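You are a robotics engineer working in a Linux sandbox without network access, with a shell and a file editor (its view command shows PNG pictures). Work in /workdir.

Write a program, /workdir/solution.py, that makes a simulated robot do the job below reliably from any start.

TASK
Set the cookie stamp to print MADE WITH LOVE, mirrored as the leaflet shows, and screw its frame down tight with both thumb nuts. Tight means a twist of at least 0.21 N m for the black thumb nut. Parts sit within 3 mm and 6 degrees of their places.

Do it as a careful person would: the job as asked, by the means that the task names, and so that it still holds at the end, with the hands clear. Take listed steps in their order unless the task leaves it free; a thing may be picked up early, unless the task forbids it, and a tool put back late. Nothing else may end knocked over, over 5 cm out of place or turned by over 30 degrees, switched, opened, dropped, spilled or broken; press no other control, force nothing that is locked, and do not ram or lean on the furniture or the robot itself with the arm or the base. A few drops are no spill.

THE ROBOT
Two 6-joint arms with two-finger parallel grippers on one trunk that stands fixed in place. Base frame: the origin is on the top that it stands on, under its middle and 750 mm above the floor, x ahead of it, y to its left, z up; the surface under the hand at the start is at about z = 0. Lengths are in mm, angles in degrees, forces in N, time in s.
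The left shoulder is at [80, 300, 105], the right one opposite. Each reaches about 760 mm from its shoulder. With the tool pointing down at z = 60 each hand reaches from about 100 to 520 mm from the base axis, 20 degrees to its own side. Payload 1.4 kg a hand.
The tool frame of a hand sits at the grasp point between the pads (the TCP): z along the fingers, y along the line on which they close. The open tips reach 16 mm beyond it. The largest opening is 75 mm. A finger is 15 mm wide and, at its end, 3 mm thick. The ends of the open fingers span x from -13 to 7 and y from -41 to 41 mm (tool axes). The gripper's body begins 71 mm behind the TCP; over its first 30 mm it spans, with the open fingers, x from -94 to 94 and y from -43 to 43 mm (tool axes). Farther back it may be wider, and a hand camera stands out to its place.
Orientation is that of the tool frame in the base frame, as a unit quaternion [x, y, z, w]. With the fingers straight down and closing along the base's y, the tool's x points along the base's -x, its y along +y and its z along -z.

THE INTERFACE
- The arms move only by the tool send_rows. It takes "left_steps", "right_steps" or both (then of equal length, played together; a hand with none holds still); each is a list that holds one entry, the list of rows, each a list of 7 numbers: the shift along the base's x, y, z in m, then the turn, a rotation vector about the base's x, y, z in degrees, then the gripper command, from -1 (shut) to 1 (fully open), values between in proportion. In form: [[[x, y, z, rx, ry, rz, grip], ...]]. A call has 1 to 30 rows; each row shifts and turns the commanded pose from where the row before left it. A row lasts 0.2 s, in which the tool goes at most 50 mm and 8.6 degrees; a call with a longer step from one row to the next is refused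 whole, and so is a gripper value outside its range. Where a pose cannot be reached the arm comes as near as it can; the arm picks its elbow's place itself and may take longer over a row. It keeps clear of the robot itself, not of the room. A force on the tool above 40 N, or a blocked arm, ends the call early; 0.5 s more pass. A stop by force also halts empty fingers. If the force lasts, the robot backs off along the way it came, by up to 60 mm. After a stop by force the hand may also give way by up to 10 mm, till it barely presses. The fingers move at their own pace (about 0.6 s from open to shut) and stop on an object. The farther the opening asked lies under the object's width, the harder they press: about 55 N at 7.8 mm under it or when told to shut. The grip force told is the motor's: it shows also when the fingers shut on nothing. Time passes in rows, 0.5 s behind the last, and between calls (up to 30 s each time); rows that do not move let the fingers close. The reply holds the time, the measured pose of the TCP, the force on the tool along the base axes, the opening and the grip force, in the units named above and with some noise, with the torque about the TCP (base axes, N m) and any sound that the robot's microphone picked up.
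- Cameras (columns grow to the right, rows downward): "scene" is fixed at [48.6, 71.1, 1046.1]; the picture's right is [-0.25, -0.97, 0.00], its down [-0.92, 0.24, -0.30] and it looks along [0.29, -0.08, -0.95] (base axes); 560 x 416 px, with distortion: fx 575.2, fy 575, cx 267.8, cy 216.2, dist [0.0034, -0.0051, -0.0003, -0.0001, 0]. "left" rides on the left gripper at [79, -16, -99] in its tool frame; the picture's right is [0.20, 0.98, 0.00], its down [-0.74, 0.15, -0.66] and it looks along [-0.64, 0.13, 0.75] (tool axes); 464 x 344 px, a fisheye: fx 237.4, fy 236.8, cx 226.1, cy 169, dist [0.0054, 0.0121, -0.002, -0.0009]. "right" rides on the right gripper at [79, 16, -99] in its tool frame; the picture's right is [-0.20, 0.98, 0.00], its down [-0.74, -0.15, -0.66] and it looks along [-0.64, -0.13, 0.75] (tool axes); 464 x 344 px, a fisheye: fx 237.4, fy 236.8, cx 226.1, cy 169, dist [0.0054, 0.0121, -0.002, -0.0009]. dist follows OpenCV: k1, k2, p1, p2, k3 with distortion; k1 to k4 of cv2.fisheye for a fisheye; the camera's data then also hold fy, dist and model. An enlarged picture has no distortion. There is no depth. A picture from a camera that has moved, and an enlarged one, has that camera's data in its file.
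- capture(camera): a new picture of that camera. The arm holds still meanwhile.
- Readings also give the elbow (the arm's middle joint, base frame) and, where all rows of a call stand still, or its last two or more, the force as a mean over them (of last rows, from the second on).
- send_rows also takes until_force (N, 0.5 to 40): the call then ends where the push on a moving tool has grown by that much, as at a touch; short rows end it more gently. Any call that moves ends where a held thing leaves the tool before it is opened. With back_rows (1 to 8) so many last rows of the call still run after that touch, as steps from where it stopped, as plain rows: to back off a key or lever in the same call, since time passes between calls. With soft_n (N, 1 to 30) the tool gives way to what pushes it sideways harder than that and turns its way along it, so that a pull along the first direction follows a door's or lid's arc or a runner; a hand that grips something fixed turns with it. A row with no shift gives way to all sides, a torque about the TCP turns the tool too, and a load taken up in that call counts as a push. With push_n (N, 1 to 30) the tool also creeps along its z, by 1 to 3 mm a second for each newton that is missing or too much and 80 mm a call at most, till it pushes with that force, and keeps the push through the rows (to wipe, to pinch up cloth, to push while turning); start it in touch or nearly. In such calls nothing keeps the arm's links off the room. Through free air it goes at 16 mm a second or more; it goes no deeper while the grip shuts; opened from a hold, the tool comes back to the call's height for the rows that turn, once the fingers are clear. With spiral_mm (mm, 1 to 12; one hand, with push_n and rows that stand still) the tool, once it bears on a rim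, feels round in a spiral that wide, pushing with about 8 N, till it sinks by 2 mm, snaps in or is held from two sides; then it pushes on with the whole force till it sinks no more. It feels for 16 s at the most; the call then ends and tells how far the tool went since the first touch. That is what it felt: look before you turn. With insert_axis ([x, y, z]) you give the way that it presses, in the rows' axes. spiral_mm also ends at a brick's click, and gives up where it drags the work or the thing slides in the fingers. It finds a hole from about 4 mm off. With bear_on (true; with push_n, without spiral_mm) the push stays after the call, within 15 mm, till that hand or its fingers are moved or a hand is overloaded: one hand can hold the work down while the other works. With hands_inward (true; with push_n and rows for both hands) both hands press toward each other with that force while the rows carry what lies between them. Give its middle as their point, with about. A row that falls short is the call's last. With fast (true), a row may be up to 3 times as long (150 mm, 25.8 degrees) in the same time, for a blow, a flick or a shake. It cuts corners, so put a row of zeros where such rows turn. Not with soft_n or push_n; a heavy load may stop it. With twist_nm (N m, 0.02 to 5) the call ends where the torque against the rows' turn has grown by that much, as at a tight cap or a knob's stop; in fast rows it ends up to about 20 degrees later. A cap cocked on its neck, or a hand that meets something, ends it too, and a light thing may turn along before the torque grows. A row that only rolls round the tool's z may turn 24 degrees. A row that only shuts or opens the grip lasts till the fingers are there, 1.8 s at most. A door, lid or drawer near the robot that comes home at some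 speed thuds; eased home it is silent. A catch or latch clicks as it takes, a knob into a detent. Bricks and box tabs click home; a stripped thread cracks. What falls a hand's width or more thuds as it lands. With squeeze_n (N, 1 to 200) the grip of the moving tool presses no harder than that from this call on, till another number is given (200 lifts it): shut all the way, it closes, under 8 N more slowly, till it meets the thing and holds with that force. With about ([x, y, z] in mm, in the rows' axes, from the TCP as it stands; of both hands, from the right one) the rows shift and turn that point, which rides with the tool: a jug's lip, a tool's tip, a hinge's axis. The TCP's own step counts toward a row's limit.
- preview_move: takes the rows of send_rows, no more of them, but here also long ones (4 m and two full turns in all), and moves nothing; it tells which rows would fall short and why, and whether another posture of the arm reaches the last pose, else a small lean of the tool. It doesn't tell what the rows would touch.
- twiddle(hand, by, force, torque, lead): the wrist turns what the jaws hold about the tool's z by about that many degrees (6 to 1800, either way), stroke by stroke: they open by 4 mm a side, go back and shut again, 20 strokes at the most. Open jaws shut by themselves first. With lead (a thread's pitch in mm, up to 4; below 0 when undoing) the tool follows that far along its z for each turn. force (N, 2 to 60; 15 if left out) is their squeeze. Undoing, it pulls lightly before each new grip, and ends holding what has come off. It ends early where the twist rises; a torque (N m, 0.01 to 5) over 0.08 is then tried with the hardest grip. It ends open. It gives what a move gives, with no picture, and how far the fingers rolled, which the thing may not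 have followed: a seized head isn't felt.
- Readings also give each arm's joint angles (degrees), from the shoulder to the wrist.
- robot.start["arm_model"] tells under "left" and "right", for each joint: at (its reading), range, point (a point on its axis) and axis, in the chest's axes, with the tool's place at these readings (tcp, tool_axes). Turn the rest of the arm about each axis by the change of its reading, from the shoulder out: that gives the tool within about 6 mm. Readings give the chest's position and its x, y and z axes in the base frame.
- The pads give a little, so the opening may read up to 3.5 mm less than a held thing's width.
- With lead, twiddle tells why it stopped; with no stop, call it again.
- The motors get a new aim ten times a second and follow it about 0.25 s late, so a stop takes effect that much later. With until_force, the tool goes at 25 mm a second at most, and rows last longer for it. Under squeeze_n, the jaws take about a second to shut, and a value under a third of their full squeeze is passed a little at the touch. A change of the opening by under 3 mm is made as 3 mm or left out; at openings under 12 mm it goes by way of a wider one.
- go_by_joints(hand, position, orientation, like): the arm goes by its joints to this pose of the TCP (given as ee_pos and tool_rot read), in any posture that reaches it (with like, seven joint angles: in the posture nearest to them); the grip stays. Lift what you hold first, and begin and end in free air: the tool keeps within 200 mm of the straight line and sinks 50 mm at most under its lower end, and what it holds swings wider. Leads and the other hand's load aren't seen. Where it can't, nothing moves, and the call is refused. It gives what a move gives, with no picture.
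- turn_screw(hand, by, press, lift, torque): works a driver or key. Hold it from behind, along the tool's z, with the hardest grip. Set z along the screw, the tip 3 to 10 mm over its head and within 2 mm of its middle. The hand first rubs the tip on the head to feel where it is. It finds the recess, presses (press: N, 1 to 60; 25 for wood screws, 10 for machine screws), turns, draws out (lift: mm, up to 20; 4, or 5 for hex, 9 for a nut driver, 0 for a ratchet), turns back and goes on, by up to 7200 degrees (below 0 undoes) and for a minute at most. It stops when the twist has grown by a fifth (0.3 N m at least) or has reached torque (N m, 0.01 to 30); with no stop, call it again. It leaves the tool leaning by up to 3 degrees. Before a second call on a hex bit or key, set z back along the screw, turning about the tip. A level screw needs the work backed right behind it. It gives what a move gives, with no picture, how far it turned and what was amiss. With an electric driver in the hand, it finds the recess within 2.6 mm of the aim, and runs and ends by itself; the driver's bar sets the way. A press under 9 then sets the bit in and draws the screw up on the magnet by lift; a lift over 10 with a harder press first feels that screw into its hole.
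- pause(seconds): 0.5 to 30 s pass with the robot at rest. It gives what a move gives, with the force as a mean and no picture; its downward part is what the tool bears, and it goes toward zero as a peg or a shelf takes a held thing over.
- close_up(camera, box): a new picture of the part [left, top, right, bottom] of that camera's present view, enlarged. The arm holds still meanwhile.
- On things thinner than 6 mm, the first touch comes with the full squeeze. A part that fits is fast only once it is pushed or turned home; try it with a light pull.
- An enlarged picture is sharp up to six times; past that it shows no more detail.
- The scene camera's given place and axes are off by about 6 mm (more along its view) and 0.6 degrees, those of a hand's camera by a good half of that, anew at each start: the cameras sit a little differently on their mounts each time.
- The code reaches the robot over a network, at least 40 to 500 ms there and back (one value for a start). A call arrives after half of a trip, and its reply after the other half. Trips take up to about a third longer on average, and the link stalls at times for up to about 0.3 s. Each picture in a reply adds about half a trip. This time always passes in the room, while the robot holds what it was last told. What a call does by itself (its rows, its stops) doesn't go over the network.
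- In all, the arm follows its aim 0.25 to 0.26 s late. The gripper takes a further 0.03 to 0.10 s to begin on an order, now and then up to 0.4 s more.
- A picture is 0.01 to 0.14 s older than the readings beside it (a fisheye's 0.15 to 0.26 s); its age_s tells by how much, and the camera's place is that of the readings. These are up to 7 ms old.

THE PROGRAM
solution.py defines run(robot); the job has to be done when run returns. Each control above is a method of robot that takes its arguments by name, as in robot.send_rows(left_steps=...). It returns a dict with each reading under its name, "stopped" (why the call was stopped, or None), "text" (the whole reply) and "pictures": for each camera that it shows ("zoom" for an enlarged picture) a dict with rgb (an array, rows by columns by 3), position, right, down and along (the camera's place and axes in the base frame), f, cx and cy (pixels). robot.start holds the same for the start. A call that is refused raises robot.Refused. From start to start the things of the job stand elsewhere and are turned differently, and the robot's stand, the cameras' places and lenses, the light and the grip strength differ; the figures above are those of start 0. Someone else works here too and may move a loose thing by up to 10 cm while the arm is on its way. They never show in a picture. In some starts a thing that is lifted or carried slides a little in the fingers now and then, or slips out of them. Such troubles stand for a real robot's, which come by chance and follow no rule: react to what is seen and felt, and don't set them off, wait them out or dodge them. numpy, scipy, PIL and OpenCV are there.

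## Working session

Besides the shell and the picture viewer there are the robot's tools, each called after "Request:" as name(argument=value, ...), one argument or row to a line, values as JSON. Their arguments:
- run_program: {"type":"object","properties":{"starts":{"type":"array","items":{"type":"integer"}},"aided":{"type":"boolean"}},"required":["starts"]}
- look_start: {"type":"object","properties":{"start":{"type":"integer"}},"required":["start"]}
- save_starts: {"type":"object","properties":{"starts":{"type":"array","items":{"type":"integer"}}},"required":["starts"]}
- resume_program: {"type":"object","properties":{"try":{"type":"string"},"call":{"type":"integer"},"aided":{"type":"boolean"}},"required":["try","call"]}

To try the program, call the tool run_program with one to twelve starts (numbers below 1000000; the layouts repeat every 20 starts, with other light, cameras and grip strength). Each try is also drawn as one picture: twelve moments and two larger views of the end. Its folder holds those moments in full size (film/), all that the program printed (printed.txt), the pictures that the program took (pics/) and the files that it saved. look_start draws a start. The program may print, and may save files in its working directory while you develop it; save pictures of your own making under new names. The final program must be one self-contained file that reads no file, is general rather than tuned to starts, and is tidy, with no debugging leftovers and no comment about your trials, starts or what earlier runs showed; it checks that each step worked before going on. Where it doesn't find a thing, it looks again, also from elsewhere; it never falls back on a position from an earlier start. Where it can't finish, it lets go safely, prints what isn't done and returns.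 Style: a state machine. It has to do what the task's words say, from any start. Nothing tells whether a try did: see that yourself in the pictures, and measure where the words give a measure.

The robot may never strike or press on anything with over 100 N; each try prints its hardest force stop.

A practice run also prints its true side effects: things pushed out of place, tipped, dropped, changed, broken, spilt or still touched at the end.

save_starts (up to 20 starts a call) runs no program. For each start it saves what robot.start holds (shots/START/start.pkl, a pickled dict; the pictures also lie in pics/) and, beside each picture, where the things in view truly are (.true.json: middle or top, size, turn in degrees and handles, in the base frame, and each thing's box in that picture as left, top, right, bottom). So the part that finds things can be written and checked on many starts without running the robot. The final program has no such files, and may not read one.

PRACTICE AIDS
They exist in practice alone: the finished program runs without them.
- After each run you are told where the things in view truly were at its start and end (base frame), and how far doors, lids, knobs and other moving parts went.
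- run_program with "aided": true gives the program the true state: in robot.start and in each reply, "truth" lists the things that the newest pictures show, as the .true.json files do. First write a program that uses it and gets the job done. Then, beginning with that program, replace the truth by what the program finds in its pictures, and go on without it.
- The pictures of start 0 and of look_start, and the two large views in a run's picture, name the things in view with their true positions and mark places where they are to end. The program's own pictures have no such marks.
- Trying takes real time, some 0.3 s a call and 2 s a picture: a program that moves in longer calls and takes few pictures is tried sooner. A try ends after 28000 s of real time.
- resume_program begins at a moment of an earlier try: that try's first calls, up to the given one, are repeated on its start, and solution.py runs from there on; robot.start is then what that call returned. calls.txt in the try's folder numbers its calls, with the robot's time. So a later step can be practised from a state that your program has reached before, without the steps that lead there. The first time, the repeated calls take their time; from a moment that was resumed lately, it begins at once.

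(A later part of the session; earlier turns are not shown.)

View /workdir/runs/022_start88/film.png

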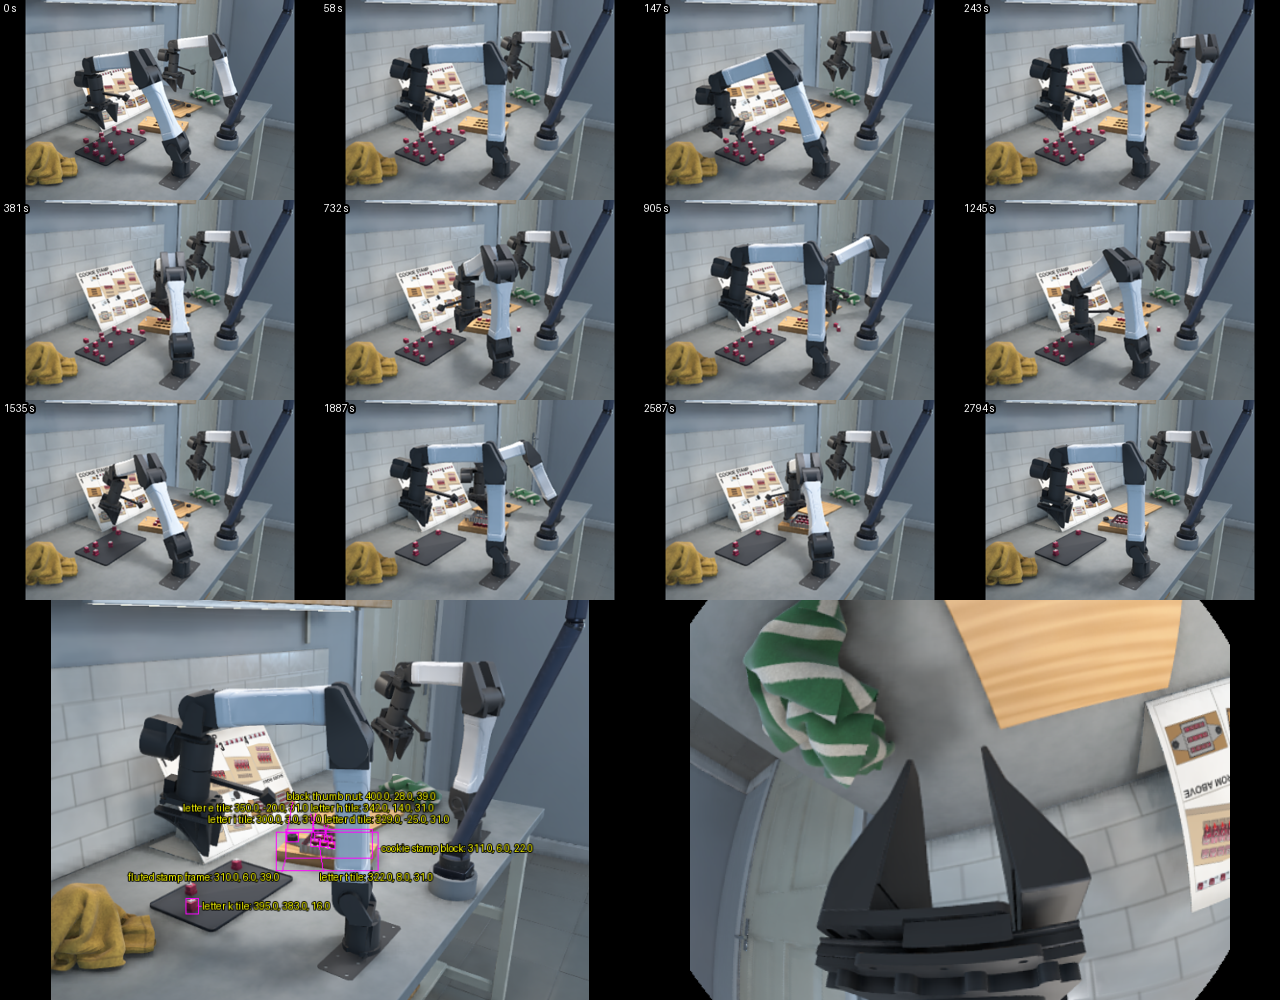

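```bash
cd /workdir && wc -l src/*.py && ls runs | tail -20
```

```text
    16 src/00_head.py
    85 src/10_geometry.py
   224 src/20_shapes.py
   268 src/30_vision.py
    59 src/40_kinematics.py
    45 src/45_room.py
   289 src/50_arm.py
    49 src/60_calibration.py
   197 src/65_finding.py
   193 src/70_cell.py
   117 src/75_planning.py
   188 src/80_survey.py
   284 src/85_handling.py
   254 src/90_job.py
  2268 total
021_start65
021_start66
021_start67
021_start69
021_start73
021_start74
021_start77
021_start78
022_start81
022_start83
022_start84
022_start86
022_start87
022_start88
022_start89
022_start90
022_start92
022_start95
022_start96
022_start99
```

```bash
cd /workdir && cat src/85_handling.py
```

```text
# ----------------------------------------------------------------------------------------------
# Picking up, putting down and setting in
# ----------------------------------------------------------------------------------------------

RUN_UP = 15.0  # mm from which the hand comes down to a pose that it has to hit well


def reach(arm, tool):
    angles = arm.angles_for(tool, -0.5)
    if angles is None:
        raise Mishap(f"the {arm.side} arm does not reach the pose")
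    return angles


def hover(place, angles, rise):
    """Travels to so many mm above these angles and settles there."""
    arm = place.arm
    goal = arm.above(angles, rise)
    arm.travel(arm.above(goal, RUN_UP), place.tall)
    arm.settle(goal, RUN_UP)


def close_in(place, thing, stance):
    """Brings the open fingers around a thing, to the tool pose that stance gives for it.

    Returns the height from which they came down.
    """
    arm = place.arm
    rise = thing.points[:, 2].max() + 12 - apply(stance(), hand_points(arm.opening)[0])[:, 2].min()
    mapped = thing.pose
    for _ in range(3):
        before = thing.pose
        hover(place, reach(arm, stance()), rise)
        if place.on_block(thing):
            place.measure_block()
        if not place.measure(thing):
            place.forget(thing)
            raise Mishap(f"the {thing.shape.name} is not where it was")
        if apart(before, thing.pose) < 6:
            break
    if not place.on_block(thing):
        place.measure_neighbours(thing, mapped)
        place.check_room(stance()[:3, 3], 40)
    planner, jaws = Planner(place, thing, []), Grasp(None, arm.opening - 2 * JAW_ROOM, False)
    if planner.hand_cost(arm, planner.start @ inv(thing.pose) @ stance(), jaws, 0.5) == NEVER:
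        raise Replan(f"the {thing.shape.name} needs another grasp")
    for attempt in range(5):
        arm.settle(reach(arm, stance()), rise)
        if norm(difference(arm.tool, stance())[:3]) < 1.6 + 0.4 * attempt:
            return rise
    raise Mishap(f"the fingers do not get around the {thing.shape.name}")


def pick_up(place, thing, grasp, rise):
    """Shuts the fingers that stand around a thing and lifts it, unless the block comes along."""
    arm, from_block = place.arm, place.on_block(thing)
    arm.grip(0, thing.shape.SQUEEZE)
    if not 0.6 * grasp.width < arm.gap < grasp.width + 4:
        gap = arm.gap
        arm.grip(opening_for(grasp))
        raise Mishap(f"the fingers closed to {gap} mm on the {thing.shape.name}")
    slip = difference(thing.pose @ grasp.tool, arm.tool) * [1, 0, 1, 0, 1, 0]
    place.take(thing, grasp, inv(grasp.tool @ displacement(slip)))
    if from_block:
        work_loose(place)
    arm.lift(rise + 8)
    place.measure_held()


def work_loose(place):
    """Lifts the gripped thing a little off the block, and leaves it there if the block comes along."""
    arm, thing = place.arm, place.carried
    start, seat = arm.angles, inv(place.block.pose) @ thing.pose
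    arm.lift(12)
    with contextlib.suppress(Mishap):
        place.measure_block()
        if (arm.tool @ place.held)[2, 3] - (place.block.pose @ seat)[2, 3] > 5:
            return
    arm.follow(arm.steps(arm.angles, start, 2.5))
    let_go(place, 26)
    raise Mishap(f"the {thing.shape.name} does not come off the block")


def let_go(place, rise):
    arm = place.arm
    place.carried.pose = arm.tool @ place.held
    arm.grip(max(opening_for(place.grasp), round(arm.gap + 2 * JAW_ROOM)))
    place.take(None, None, None)
    arm.lift(rise)


def put_down(place, planner):
    """Puts the carried thing on a free spot of the table and has a look at how it came to lie."""
    arm, thing = place.arm, place.carried
    cost, tool, after = planner.put_down(arm, place.grasp, place.held, most_lean=32)
    if cost == NEVER:
        raise Mishap(f"there is no way to put the {thing.shape.name} down")
    hover(place, reach(arm, tool), 26)
    place.check_room(after[:3, 3], 35)
    arm.settle(reach(arm, shift(0, 0, 4) @ tool), 22)
    arm.touch_down(place.held[:3, 3], (tool @ place.held)[2, 3] - 3)
    arm.ease()
    let_go(place, 28)
    thing.pose = after
    if lean_of(planner.start) < 30 and place.measure(thing):
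        return
    place.forget(thing)
    examine = {Tile: examine_tile, Nut: examine_nut}.get(type(thing.shape))
    found = examine and examine(place, thing.middle)
    if not found:
        raise Mishap(f"the {thing.shape.name} is not where it was put")
    place.things.append(found)


def set_down_blindly(place, planner):
    """Lets the carried thing go just above a free spot, however it may sit in the fingers."""
    arm, thing = place.arm, place.carried
    spot = planner.spots[0]
    yaws = bearing(spot[:2] - arm.chain.foot) + np.array([90, -90, 45, -45, 0])
    tools = [pinch(spot + [0, 0, 22], yaw, 0, 0) for yaw in yaws]
    hover(place, reach(arm, min(tools, key=lambda tool: planner.hand_cost(arm, tool, place.grasp))), 15)
    arm.touch_down([0, 0, Fingers.TIP], 8)
    arm.ease()
    let_go(place, 28)
    place.forget(thing)


def line_up(place, seat, entry, rise, aside):
    """Brings the carried thing over its seat, which is given in the block's axes.

    It enters so many mm above the seat. Only the shoulder has to turn from here to there, so the
    other joints, which can't make small moves, stay as they are. The camera is least sure of
    distances, so the thing is aimed so many mm aside along its view.
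    """
    arm = place.arm

    def gate():
        return shift(*aside * heading(yaw_of(arm.tool)) + [0, 0, entry]) @ place.block.pose @ seat

    def entering(angles, height=0.0):
        return arm.swung(angles, place.held[:3, 3], gate()[2, 3] + height)

    hover(place, reach(arm, gate() @ inv(place.held)), rise)
    place.measure_held()
    place.measure_block()
    probes = np.vstack(place.carried.shape.solids)
    for attempt in range(7):
        arm.settle(entering(reach(arm, gate() @ inv(place.held)), 7), RUN_UP)
        place.measure_block()
        landing = arm.tool_at(entering(arm.angles + arm.play)) @ place.held
        if norm((apply(landing, probes) - apply(gate(), probes))[:, :2], axis=1).max() < 1.0 + 0.2 * attempt:
            return
    raise Mishap(f"the {place.carried.shape.name} could not be lined up")


def set_in(place, seat):
    """Lowers the carried thing into its seat, and lets go only once it has sunk in."""
    arm, thing = place.arm, place.carried
    entry, rise, inside, home = thing.shape.WAY_IN
    for aside in (0, -1.3, 1.3, -2.4, 2.4):
        line_up(place, seat, entry, rise, aside)
        floor, origin = (place.block.pose @ seat)[2, 3], place.held[:3, 3]
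        arm.touch_down(origin, floor + entry - 5)
        if any(arm.press(origin, floor + home, thing.shape.PUSH, stir) < floor + inside for stir in (False, True)):
            break
    else:
        raise Mishap(f"the {thing.shape.name} does not go in")
    let_go(place, 26)
    thing.pose = place.block.pose @ shift(0, 0, home) @ seat
    place.measure_block()
    if not place.measure(thing, 2.0):
        place.forget(thing)
        raise Mishap(f"the {thing.shape.name} is not seen in its place")


# ----------------------------------------------------------------------------------------------
# Screwing a thumb nut down, stroke by stroke
# ----------------------------------------------------------------------------------------------


class Screwing:
    OPENING = 40
    SNUG = 0.15  # N m by which the torque grows where a light stroke ends
    TIGHT = 0.48  # N m as read, which leaves well over the 0.21 asked for after the joints' friction

    def __init__(self, place, nut):
        self.place, self.nut = place, nut
        _, self.arm, self.tilt, self.first, self.last = min(self.ranges(), key=lambda choice: choice[0], default=[None] * 5)
        if not self.arm:
            raise Mishap("no hand has room to turn the thumb nut")

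    @property
    def height(self):
        """Of the nut's hub above the frame."""
        return apply(inv(self.place.block.pose), self.nut.pose[:3, 3])[2] - Frame.THICKNESS - Nut.HEIGHT

    def tool(self, yaw, tilt, sunk=0.0):
        return shift(*self.nut.pose[:3, 3]) @ pinch((0, 0, -4 - sunk), yaw, tilt, 4.5)

    def ranges(self):
        """Cost, arm, tilt, first and last yaw of each range through which a hand can turn the nut."""
        planner, wide = Planner(self.place, self.nut, []), Grasp(None, self.OPENING - 2 * JAW_ROOM, False)
        for arm, tilt in itertools.product(self.place.arms, (0, -10, -20, 10)):
            costs = [max(planner.hand_cost(arm, self.tool(-yaw, tilt, sunk), wide, 3) for sunk in (0, self.height))
                     for yaw in range(0, 360, 10)]
            for start, span in itertools.product(range(36), (60, 120, 180)):
                stretch = np.take(costs, range(start, start + span // 10 + 2), mode="wrap")
                if stretch.max() < NEVER:
                    yield stretch.mean() + 4000 / span, arm, tilt, -10 * start - 5, -10 * start - 5 - span

    def start_yaw(self):
        """The first yaw in the range at which the fingers meet two hollows of the knob."""
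        return self.first + wrap(yaw_of(self.nut.pose) - self.first + 25, 60) - 25

    def stance(self):
        return self.tool(self.start_yaw(), self.tilt)

    def take_hold(self, squeeze, by, step):
        """Grips the nut, and returns the arm's angles for turning it by so many degrees."""
        arm = self.arm
        axis = apply(inv(arm.tool), self.nut.pose[:3, 3]) * [1, 0, 1]
        arm.grip(0, squeeze)
        if abs(arm.gap - Nut.WIDTH) > 5:
            raise Mishap("the fingers missed the thumb nut")
        centre = apply(arm.tool, axis)
        return [reach(arm, shift(*centre - [0, 0, 2]) @ spin(-angle) @ shift(*-centre) @ arm.tool)
                for angle in np.linspace(0, by, math.ceil(by / step) + 1)[1:]]

    def stroke(self):
        """Turns the nut through the whole range with a light grip. Tells whether it resisted."""
        try:
            self.arm.follow(self.take_hold(8, self.start_yaw() - self.last, 7.5), rest=1, twist_nm=self.SNUG)
        except Stopped:
            return True
        return False

    def tighten(self, weight):
        """Turns the nut on step by step, bearing down so that the block stays put. Tells whether it got tight."""
        arm = self.arm
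        path = self.take_hold(200, 35, 4)
        bearing_down = arm.straining([0, 0, 0], [0, 0, -weight])
        arm.send([arm.angles + share * bearing_down for share in (0.5, 1, 1)])
        for angles in path:
            arm.send([angles + bearing_down] * 2)
            if arm.reply[f"{arm.side}_ft_torque"][2] > self.TIGHT:
                return True
        return False

    def let_go(self, start):
        """Opens the fingers, and tells by how much they have turned since that tool pose."""
        turned = wrap(yaw_of(start) - yaw_of(self.arm.tool) - 90) + 90
        self.nut.pose = self.nut.pose @ spin(-turned)
        self.arm.ease()
        self.arm.grip(self.OPENING)
        return turned

    def go_back(self, yaw):
        """Takes the open fingers from this yaw back around the nut, and looks at it."""
        arm, place, goal = self.arm, self.place, self.start_yaw()
        arm.follow([reach(arm, self.tool(angle, self.tilt))
                    for angle in np.linspace(yaw, goal, math.ceil(abs(goal - yaw) / 7.5) + 2)[1:]], rest=1)
        place.measure_block()
        if not place.measure(self.nut, 2.0) or norm(difference(arm.tool, self.stance())[:3]) > 4:
            close_in(place, self.nut, self.stance)

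    def run(self):
        self.place.use(self.arm).opening = self.OPENING
        close_in(self.place, self.nut, self.stance)
        resisted, stalls, turns, lowest = False, 0, 0.0, self.height
        while stalls < 6 and turns < (12 if lowest < 4.5 else 5):
            yaw, start, tight = self.start_yaw(), self.arm.tool, False
            if resisted and lowest < 2 + 0.6 * stalls:
                tight, resisted = self.tighten(12 + 2 * stalls), False
            else:
                resisted = self.stroke()
            turned = self.let_go(start)
            if tight:
                self.arm.lift(26)
                return
            self.go_back(yaw - turned)
            stalls, turns, lowest = stalls + resisted, turns + turned / 360, min(lowest, self.height)
        raise Mishap("the thumb nut does not get tight")
```

```bash
cd /workdir && cat src/50_arm.py
```

```text
# ----------------------------------------------------------------------------------------------
# Moving an arm and looking with its camera
# ----------------------------------------------------------------------------------------------


class Mishap(Exception):
    """A step did not work out. The state that took it looks again and decides how to go on."""


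class Replan(Mishap):
    """All is well, but a closer look has shown that the plan won't do."""


class Stopped(Mishap):
    """A move ended early: at a force or a torque, or as the fingers lost their hold."""


def camera_pose(picture):
    axes = Rotation.from_matrix(np.array([picture["right"], picture["down"], picture["along"]], float).T)
    return pose(axes.as_matrix(), picture["position"])


class Arm:
    """Poses are true ones, as the calibration has them; angles are as the motors read them."""

    DRAG = np.array([0.3, 1.05, 0.85, 0.72, 0.68, 0.63])  # how far a joint trails its aim after a slide
    SLIDE = 0.8
    BACKLASH = np.array([0.12, 0.0, 0.0, 0.0, 0.12, 0.12])
    STIFFNESS = np.array([80.0, 80, 80, 10, 10, 10])  # N m for each radian that the aim lies ahead
    OPEN = 75
    TRAVEL_HEIGHT = 68.0  # of the lowest point of hand and load

    def __init__(self, robot, side):
        self.robot, self.side = robot, side
        self.chain = Chain(robot.start, side)
        self.lens = robot.start["pictures"][side]
        self.read_mount = inv(self.chain.start_tool) @ camera_pose(self.lens)
        self.mount = self.read_mount.copy()
        self.offsets, self.tool_offset = np.zeros(6), np.eye(4)
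        self.angles = self.chain.inverse(self.chain.start_tool)
        self.told, self.doubt = self.chain.start_tool, 1.0  # the commanded pose, and how unsure it is
        self.play = np.zeros(6)
        self.opening = self.gap = self.OPEN
        self.load = np.zeros((0, 3))
        self.reply = robot.start

    # Where the arm is and where it can go

    @property
    def tool(self):
        return self.tool_at(self.angles + self.play)

    @property
    def aim(self):
        angles = self.chain.inverse(self.told)
        return self.angles if angles is None else angles

    def tool_at(self, angles):
        return self.chain.forward(angles + self.offsets) @ self.tool_offset

    def margin(self, angles):
        """Degrees left to the nearest joint limit, which holds for the readings as well as the true angles."""
        return min(self.chain.margin(angles), self.chain.margin(angles + self.offsets) + 1)

    def angles_for(self, tool, spare=0.0):
        """The angles for a pose, or None unless they keep so many degrees to spare."""
        angles = self.chain.inverse(tool @ inv(self.tool_offset))
        if angles is None or self.margin(angles - self.offsets) < spare + 1.0:
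            return None
        return angles - self.offsets

    def leaning_out(self, tool):
        """The angles for a pose, with the tool leaning outward as far as the wrist needs it."""
        axis = heading(bearing(tool[:2, 3] - self.chain.foot) - 90)
        for lean in np.arange(0, 60, 0.5):
            angles = self.angles_for(pose((turn(*axis * lean) @ tool)[:3, :3], tool[:3, 3]))
            if angles is not None:
                return angles
        raise Mishap(f"the {self.side} arm does not reach that far")

    def outline(self):
        return np.vstack([*hand_points(round(self.gap)), self.load])

    # Calls to the robot

    def call(self, control, **arguments):
        self.reply = reply = getattr(self.robot, control)(**arguments)
        self.gap = reply[f"{self.side}_finger_gap"]
        read = pose(Rotation.from_quat(reply[f"{self.side}_tool_rot"]).as_matrix(), reply[f"{self.side}_ee_pos"])
        angles = self.chain.inverse(read)
        self.play = np.clip(self.play + self.angles - angles, -self.BACKLASH, self.BACKLASH)
        self.angles = angles
        if reply["stopped"] or "out of reach" in reply["text"] or "push_n" in arguments:
            self.told, self.doubt = read, 30.0
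        return reply

    def send(self, aims, **options):
        """Sends the rows that lead the motors' aim through these angles."""
        grip = float(np.clip(2 * self.opening / self.OPEN - 1, -1, 1))
        while aims := self.in_short_steps(aims):
            rows = [[*self.row_to(self.chain.forward(aim)), grip] for aim in aims[:30]]
            reply = self.call("send_rows", **{f"{self.side}_steps": [rows]}, **options)
            if reply["stopped"]:
                raise Stopped(f"the {self.side} arm {reply['stopped'].split(';')[0]}")
            aims = aims[30:]

    def in_short_steps(self, aims):
        track = [self.aim]
        for aim in aims:
            aim = np.clip(aim, self.chain.low + 0.2, self.chain.high - 0.2)
            step = difference(self.chain.forward(track[-1]), self.chain.forward(aim))
            count = math.ceil(max(norm(step[:3]) / 46, norm(step[3:]) / 8.2, 1))
            track.extend(np.linspace(track[-1], aim, count + 1)[1:])
        return track[1:]

    def row_to(self, wanted):
        """Moves the commanded pose on by a row, with just the digits that the robot keeps."""
        step = np.round((wanted[:3, 3] - self.told[:3, 3]) / 1000, 4)
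        roll = np.round(rotation_vector(wanted @ inv(self.told)), 2)
        self.told = pose((turn(*roll) @ self.told)[:3, :3], self.told[:3, 3] + 1000 * step)
        return step.tolist() + roll.tolist()

    def leading(self, path):
        """Aims that lead the joints through these angles, ahead of them by their friction."""
        aims, lag, turned_at = [], np.clip(self.aim - self.angles, -self.DRAG, self.DRAG), self.angles
        for angles in path:
            moving = np.abs(angles - turned_at) > 0.1
            lag = np.where(moving, np.sign(angles - turned_at) * self.DRAG, lag)
            turned_at = np.where(moving, angles, turned_at)
            if not aims:
                aims.append(self.angles + lag)
            aims.append(angles + lag)
        return aims

    def follow(self, path, rest=2, **options):
        aims = self.leading(path)
        self.send(aims + aims[-1:] * rest, **options)

    def grip(self, opening, squeeze=200):
        self.opening = opening
        self.send([self.aim] * 3, squeeze_n=squeeze)

    # Short moves

    def steps(self, start, goal, step):
        """Angles from start to goal, so many mm of the tool's way apart."""
        way = difference(self.tool_at(start), self.tool_at(goal))
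        return list(np.linspace(start, goal, math.ceil(max(norm(way[:3]) / step, norm(way[3:]) / 6, 1)) + 1)[1:])

    def above(self, angles, rise):
        return self.leaning_out(raised(self.tool_at(angles), rise))

    def swung(self, angles, point, height):
        """The angles with only the shoulder turned, till a point of the tool is at that height."""
        angles = angles.copy()
        for _ in range(3):
            x, y, z = apply(self.tool_at(angles), point)
            angles[1] += math.degrees((z - height) / (norm([x, y] - self.chain.foot) - self.chain.shoulder[0]))
        return angles

    def lift(self, rise):
        self.follow(self.steps(self.angles, self.above(self.angles, rise), 7))

    def ease(self):
        """Takes the aim back to where the joints are, so that they press no more."""
        self.send([self.angles])

    def touch_down(self, point, height):
        """Swings a point of the tool gently down toward that height."""
        self.follow(self.steps(self.angles, self.swung(self.angles, point, height), 2.5), rest=1)

    def straining(self, point, force, twist=0.0):
        """How far the aim has to lie ahead of the joints for a point of the tool to push and twist like this."""
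        here, work = self.tool_at(self.angles), []
        for there in map(self.tool_at, self.angles + np.degrees(np.eye(6) / 1000)):
            work.append((apply(there, point) - apply(here, point)) @ force
                        + 1000 * math.radians(rotation_vector(there @ inv(here))[2]) * twist)
        return np.degrees(work / self.STIFFNESS)

    def press(self, point, height, force, stir):
        """Pushes a point of the tool straight down toward that height, and tells the height that it got to.

        Stirring, with a light force to all sides in turn, frees a part that has caught on an edge.
        """
        way = np.clip(height - apply(self.tool, point)[2], -8, 0)
        aims = self.leading(self.steps(self.angles, self.leaning_out(shift(0, 0, way) @ self.tool_at(self.angles)), 2.5))
        aims += [aims[-1] + self.straining(point, [0, 0, -share * force]) for share in (0.35, 0.7, 1)]
        stirred = [aims[-1] + self.straining(point, 0.35 * force * heading(angle), 0.15 * heading(1.5 * angle)[1])
                   for angle in range(0, 720 * stir, 45)]
        self.send(aims + stirred + aims[-1:] * 2)
        reached = apply(self.tool, point)[2]
        self.ease()
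        return reached

    def settle(self, goal, rise):
        """Comes down to these angles from so many mm above them.

        The joints stick and slip in small moves, but end alike after a longer slide. So those that
        the way down hardly turns first back off and come again. What is still missing afterward
        tells where the aim really lies, and the next try is the better for it.
        """
        top = self.above(goal, rise)
        sliding = np.abs(goal - top) > self.SLIDE
        outward = np.where(np.abs(goal - self.chain.high) < 45, 1, -1)
        sense = np.where(sliding, np.sign(goal - top), outward)
        goal, push = goal + sense * self.BACKLASH, sense * self.DRAG
        top = np.where(sliding, top, goal)
        ready = top + push * np.where(sliding, 0.6, 1)
        backed = np.where(sliding, ready, top - push - sense * self.SLIDE)
        self.send(self.leading(self.steps(self.angles, top, 10)) + [backed, backed, (backed + 3 * ready) / 4, ready, ready]
                  + [angles + push for angles in self.steps(top, goal, 6)] + [goal + push, goal + push, goal])
        miss = norm(difference(self.tool_at(goal), self.tool_at(self.angles))[:3])
        trust = self.doubt / (self.doubt + 1)
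        plausible = min(1.0, 2.5 * math.sqrt(self.doubt + 1) / (miss + 0.01))
        self.told, self.doubt = self.chain.forward(goal + trust * plausible * (self.angles - goal)), trust + 0.5

    # Long moves

    def way_up(self, angles, outline):
        """Angles that take the hand from these straight up to the travelling height."""
        way, tool = [angles], self.tool_at(angles)
        while apply(self.tool_at(way[-1]), outline)[:, 2].min() < self.TRAVEL_HEIGHT:
            way.append(self.leaning_out(shift(0, 0, 12 * len(way)) @ tool))
        return way

    def way_across(self, stations, outline):
        """Angles through the stations, with the shoulder lifted where the hand would sink."""
        way = []
        for a, b in zip(stations, stations[1:]):
            span = np.abs(b - a)
            count = math.ceil(max(span[:3].max() / (3.5 if len(self.load) else 5), span[3:].max() / 7.5, 1))
            for angles in np.linspace(a, b, count + 1)[1:]:
                for _ in range(3):
                    points = apply(self.tool_at(angles), outline)
                    lowest = points[points[:, 2].argmin()]
                    missing = max(0.0, self.TRAVEL_HEIGHT - lowest[2])
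                    angles[1] -= math.degrees(missing / norm(lowest[:2] - self.chain.foot))
                way.append(angles)
        return way

    def travel(self, goal, tall):
        """Goes up, across and down to these angles, keeping clear of the tall obstacles."""
        outline = self.outline()
        up, down = self.way_up(self.angles, outline), self.way_up(goal, outline)[::-1]
        drawn_in = [np.r_[angles[0], -85, 85, 80, 0, angles[5]] for angles in (up[-1], down[0])]
        ends = min(tall.clearance(apply(self.tool_at(angles), outline)) for angles in (up[-1], down[0]))
        for detour in ([], [np.mean(drawn_in, axis=0)], drawn_in):
            across = self.way_across([up[-1], *detour, down[0]], outline)
            if min(tall.clearance(apply(self.tool_at(angles), outline)) for angles in across) > min(28, ends - 2):
                break
        self.follow(up[1:] + across + down[1:], rest=3)
        self.doubt = max(self.doubt, 3.0)

    # Pictures

    def view_of(self, picture):
        tool = self.tool
        blockers = [apply(tool, piece) for piece in Fingers(self.gap).pieces + [prism(rectangle(58, 62, -36, 0), -90, -58)]]
        return View(picture, tool @ self.mount, blockers)

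    def look(self, points=None):
        """A picture of all that the camera sees, or an enlarged one of these points."""
        if points is None:
            picture = self.robot.capture(camera=self.side)["pictures"][self.side]
        else:
            whole = View(self.lens, self.tool @ self.mount)
            pixels = np.clip(whole.project(points), 0, whole.size)
            half = np.maximum(np.ptp(pixels, axis=0) / 2, 36)
            middle = np.clip((pixels.min(axis=0) + pixels.max(axis=0)) / 2, half, whole.size - half)
            box = [int(x) for x in np.r_[middle - half, middle + half]]
            picture = self.robot.close_up(camera=self.side, box=box)["pictures"]["zoom"]
        return self.view_of(picture)

    def viewpoints(self, point, distances, tall, slant=15):
        """Angles at which the camera sees a point from such distances, by slant off the tool's z."""
        eye, outline = self.mount[:3, 3], self.outline()
        outward = bearing(point[:2] - self.chain.foot)
        for distance in distances:
            target = eye * [1, 0, 1] + turn(0, -slant, 0)[:3, 2] * distance
            for azimuth in range(-105, 106, 35):
                for lean in (0, 12, 24, 36, 48):
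                    axes = turn(*heading(outward - 90) * lean) @ spin(outward + azimuth) @ DOWN
                    tool = shift(*point) @ axes @ shift(*-target)
                    angles = self.angles_for(tool, 2)
                    if angles is not None:
                        points = apply(tool, outline)
                        if points[:, 2].min() > self.TRAVEL_HEIGHT - 10 and tall.clearance(points) > 25:
                            yield angles
```

```bash
cd /workdir && cat src/75_planning.py src/45_room.py
```

```text
# ----------------------------------------------------------------------------------------------
# Choosing how to take a thing: straight to its place, or by way of a free spot on the table
# ----------------------------------------------------------------------------------------------

NEVER = math.inf
JAW_ROOM = 4.5  # mm on each side of a thing as the open fingers come down


def opening_for(grasp):
    return max(13, round(grasp.width + 2 * JAW_ROOM))


def release_lean(axes, held, most_lean=25):
    """The turn by which a held thing still leans when it is let go so as to tip into these axes.

    The hand can't tilt far above the table. None where the thing would not tip the right way.
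    """
    tool = axes @ inv(held)
    tilt = math.degrees(math.atan2(tool[2, 0], -tool[2, 2]))
    lean = np.clip(tilt, -42, 36) - tilt
    return tool[:3, 1] * lean if abs(tool[2, 1]) < 0.25 and abs(lean) < most_lean else None


class Planner:
    """Weighs the ways to bring a thing to one of some target poses. Costs are lower where it is easier."""

    def __init__(self, place, thing, targets):
        self.place, self.thing, self.targets = place, thing, targets
        self.start, self.obstacles = place.grounded(thing), place.obstacles(thing)
        self.grasps = thing.shape.grasps
        self.insertion, self.onward, self.righting = map(cache, (self.insertion, self.onward, self.righting))

    def hand_cost(self, arm, tool, grasp, least_room=1.2):
        if tool[2, 2] > -0.7 or abs(tool[2, 1]) > 0.45:
            return NEVER
        angles = arm.angles_for(tool, least_room - 0.5)
        if angles is None:
            return NEVER
        fingers, body = hand_points(opening_for(grasp))
        room = min(self.obstacles.clearance(apply(tool, fingers)), self.obstacles.clearance(apply(tool, body)) - 8)
        if room > least_room:
            room = min(room, self.obstacles.clearance(apply(tool, hand_points(round(grasp.width))[0])))
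        if room <= least_room:
            return NEVER
        stretched = max(0.0, 12 - arm.margin(angles)) + 2 * max(0.0, 38 - angles[2])
        askew = 0.2 * lean_of(tool @ DOWN) + 30 * abs(tool[2, 1])
        return 30 / room + 0.5 * stretched + askew + 5 * self.place.tried[arm, grasp]

    def insertion_at(self, arm, grasp, held):
        """Cost and target for setting the thing into its place when it is held like this."""
        choices = [(self.hand_cost(arm, target @ inv(held), grasp), target) for target in self.targets if grasp.exact]
        return min(choices, key=lambda choice: choice[0], default=(NEVER, None))

    def insertion(self, arm, grasp):
        return self.insertion_at(arm, grasp, inv(grasp.tool))[0]

    def direct(self, start):
        """Cost, arm and grasp for taking the thing from that pose straight to its place."""
        choices = [(self.insertion(arm, grasp) + self.hand_cost(arm, start @ grasp.tool, grasp), arm, grasp)
                   for arm in self.place.arms for grasp in self.grasps if self.insertion(arm, grasp) < NEVER]
        return min(choices, key=lambda choice: choice[0], default=(NEVER, None, None))

    @cached_property
    def spots(self):
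        """Some free spots on the table that both arms reach."""
        radius = np.ptp(np.vstack(self.thing.shape.solids), axis=0).max() / 2
        ring = np.vstack([prism(circle(share * radius + 18 * share), 3) for share in (0.3, 1)])
        others = Obstacles([(thing.pose, solid) for thing in self.place.things if thing is not self.thing
                            for solid in thing.shape.solids])
        grid = sorted((np.array([x, y, 0.0]) for x in range(165, 330, 25) for y in range(-260, 261, 40)),
                      key=lambda spot: norm(spot[:2] - (200, 0)))
        return list(itertools.islice((spot for spot in grid if others.clearance(spot + ring) > 8), 4))

    def lying(self, rest, spot, yaw):
        return resting(self.thing.shape, spin(yaw) @ self.thing.shape.RESTS[rest], self.spots[spot])

    def righting(self, rest):
        """The grasps with which the thing can be turned from this way of lying toward upright."""
        rests = self.thing.shape.RESTS
        return [grasp for grasp in self.grasps for axes in rests
                if axes[2, 2] > rests[rest][2, 2] + 0.5 and release_lean(axes, inv(grasp.tool)) is not None]

    def onward(self, rest, spot, yaw):
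        """What it will cost to go on once the thing is put down like this."""
        start = self.lying(rest, spot, yaw)
        if rest == 0:
            return min(self.direct(start)[0], 200) if self.targets else 0
        picks = [self.hand_cost(arm, start @ grasp.tool, grasp) for arm in self.place.arms for grasp in self.righting(rest)]
        return 300 * round(1 - start[2, 2]) + min([200, *picks])

    def put_down(self, arm, grasp, held, most_lean=25):
        """Cost, tool pose and the thing's pose afterward, for the best way to put it on a free spot."""
        best = (NEVER, None, None)
        for rest, axes in enumerate(self.thing.shape.RESTS):
            lean = release_lean(axes, held, most_lean)
            if lean is None or best[0] < 300:
                continue
            for spot, yaw in itertools.product(range(len(self.spots)), range(0, 360, 30)):
                tool = resting(self.thing.shape, spin(yaw) @ turn(*lean) @ axes, self.spots[spot]) @ inv(held)
                cost = self.hand_cost(arm, tool, grasp) + norm(lean) + spot
                if cost < best[0] and cost + self.onward(rest, spot, yaw) < best[0]:
                    best = (cost + self.onward(rest, spot, yaw), tool, self.lying(rest, spot, yaw))
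        return best

    def pick(self):
        """Cost, arm and grasp to begin with."""
        best = self.direct(self.start)
        if best[0] > 45:
            picks = sorted(((self.hand_cost(arm, self.start @ grasp.tool, grasp), arm, grasp)
                            for arm in self.place.arms for grasp in self.grasps), key=lambda choice: choice[0])
            for cost, arm, grasp in picks:
                if cost + 40 < best[0]:
                    total = cost + 20 + self.put_down(arm, grasp, inv(grasp.tool))[0]
                    best = min(best, (total, arm, grasp), key=lambda choice: choice[0])
        return best

# ----------------------------------------------------------------------------------------------
# Keeping clear of things
# ----------------------------------------------------------------------------------------------


class Obstacles:
    """The table and some boxes, each given as a pose and its corner points in that pose's axes."""

    def __init__(self, solids):
        middles = [place @ shift(*(points.min(axis=0) + points.max(axis=0)) / 2) for place, points in solids]
        self.places = np.array(middles).reshape(-1, 4, 4)
        self.halves = np.array([np.ptp(points, axis=0) / 2 for _, points in solids]).reshape(-1, 3)

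    def clearance(self, points):
        """Least distance from the points to a box; below 0 where one is inside."""
        middle = points.mean(axis=0)
        near = (norm(self.places[:, :3, 3] - middle, axis=1) - norm(self.halves, axis=1)
                < norm(points - middle, axis=1).max() + 30)
        if not near.any():
            return 30.0
        places = self.places[near]
        beyond = np.abs((points[None] - places[:, None, :3, 3]) @ places[:, :3, :3]) - self.halves[near, None]
        return min(30.0, (norm(np.maximum(beyond, 0), axis=2) + np.minimum(beyond.max(axis=2), 0)).min())


def wires(corners, spacing):
    """Points along all the lines between the corners that lie on their hull."""
    pairs = {tuple(sorted(pair)) for face in ConvexHull(corners, qhull_options="QJ").simplices
             for pair in zip(face, np.roll(face, 1))}
    points = np.vstack([np.linspace(corners[a], corners[b], int(norm(corners[a] - corners[b]) / spacing) + 2)
                        for a, b in pairs])
    return points[np.unique(np.round(points / spacing * 2), axis=0, return_index=True)[1]]


HAND_BODY = [prism(rectangle(54, 45, -40, 0), -101, -66), prism(rectangle(36, 36, -44, 0), -215, -101),
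             prism(rectangle(15, 32, 86, 0), -122, -83)]


@cache
def hand_points(gap):
    """Points on the fingers, and points on the rest of the hand, in the tool's axes."""
    pieces = Fingers(gap).pieces
    fingers = [wires(piece, spacing) for piece, spacing in zip(pieces, (4, 4, 10, 10))]
    return np.vstack(fingers), np.vstack([wires(piece, 22) for piece in pieces[4:] + HAND_BODY])
```

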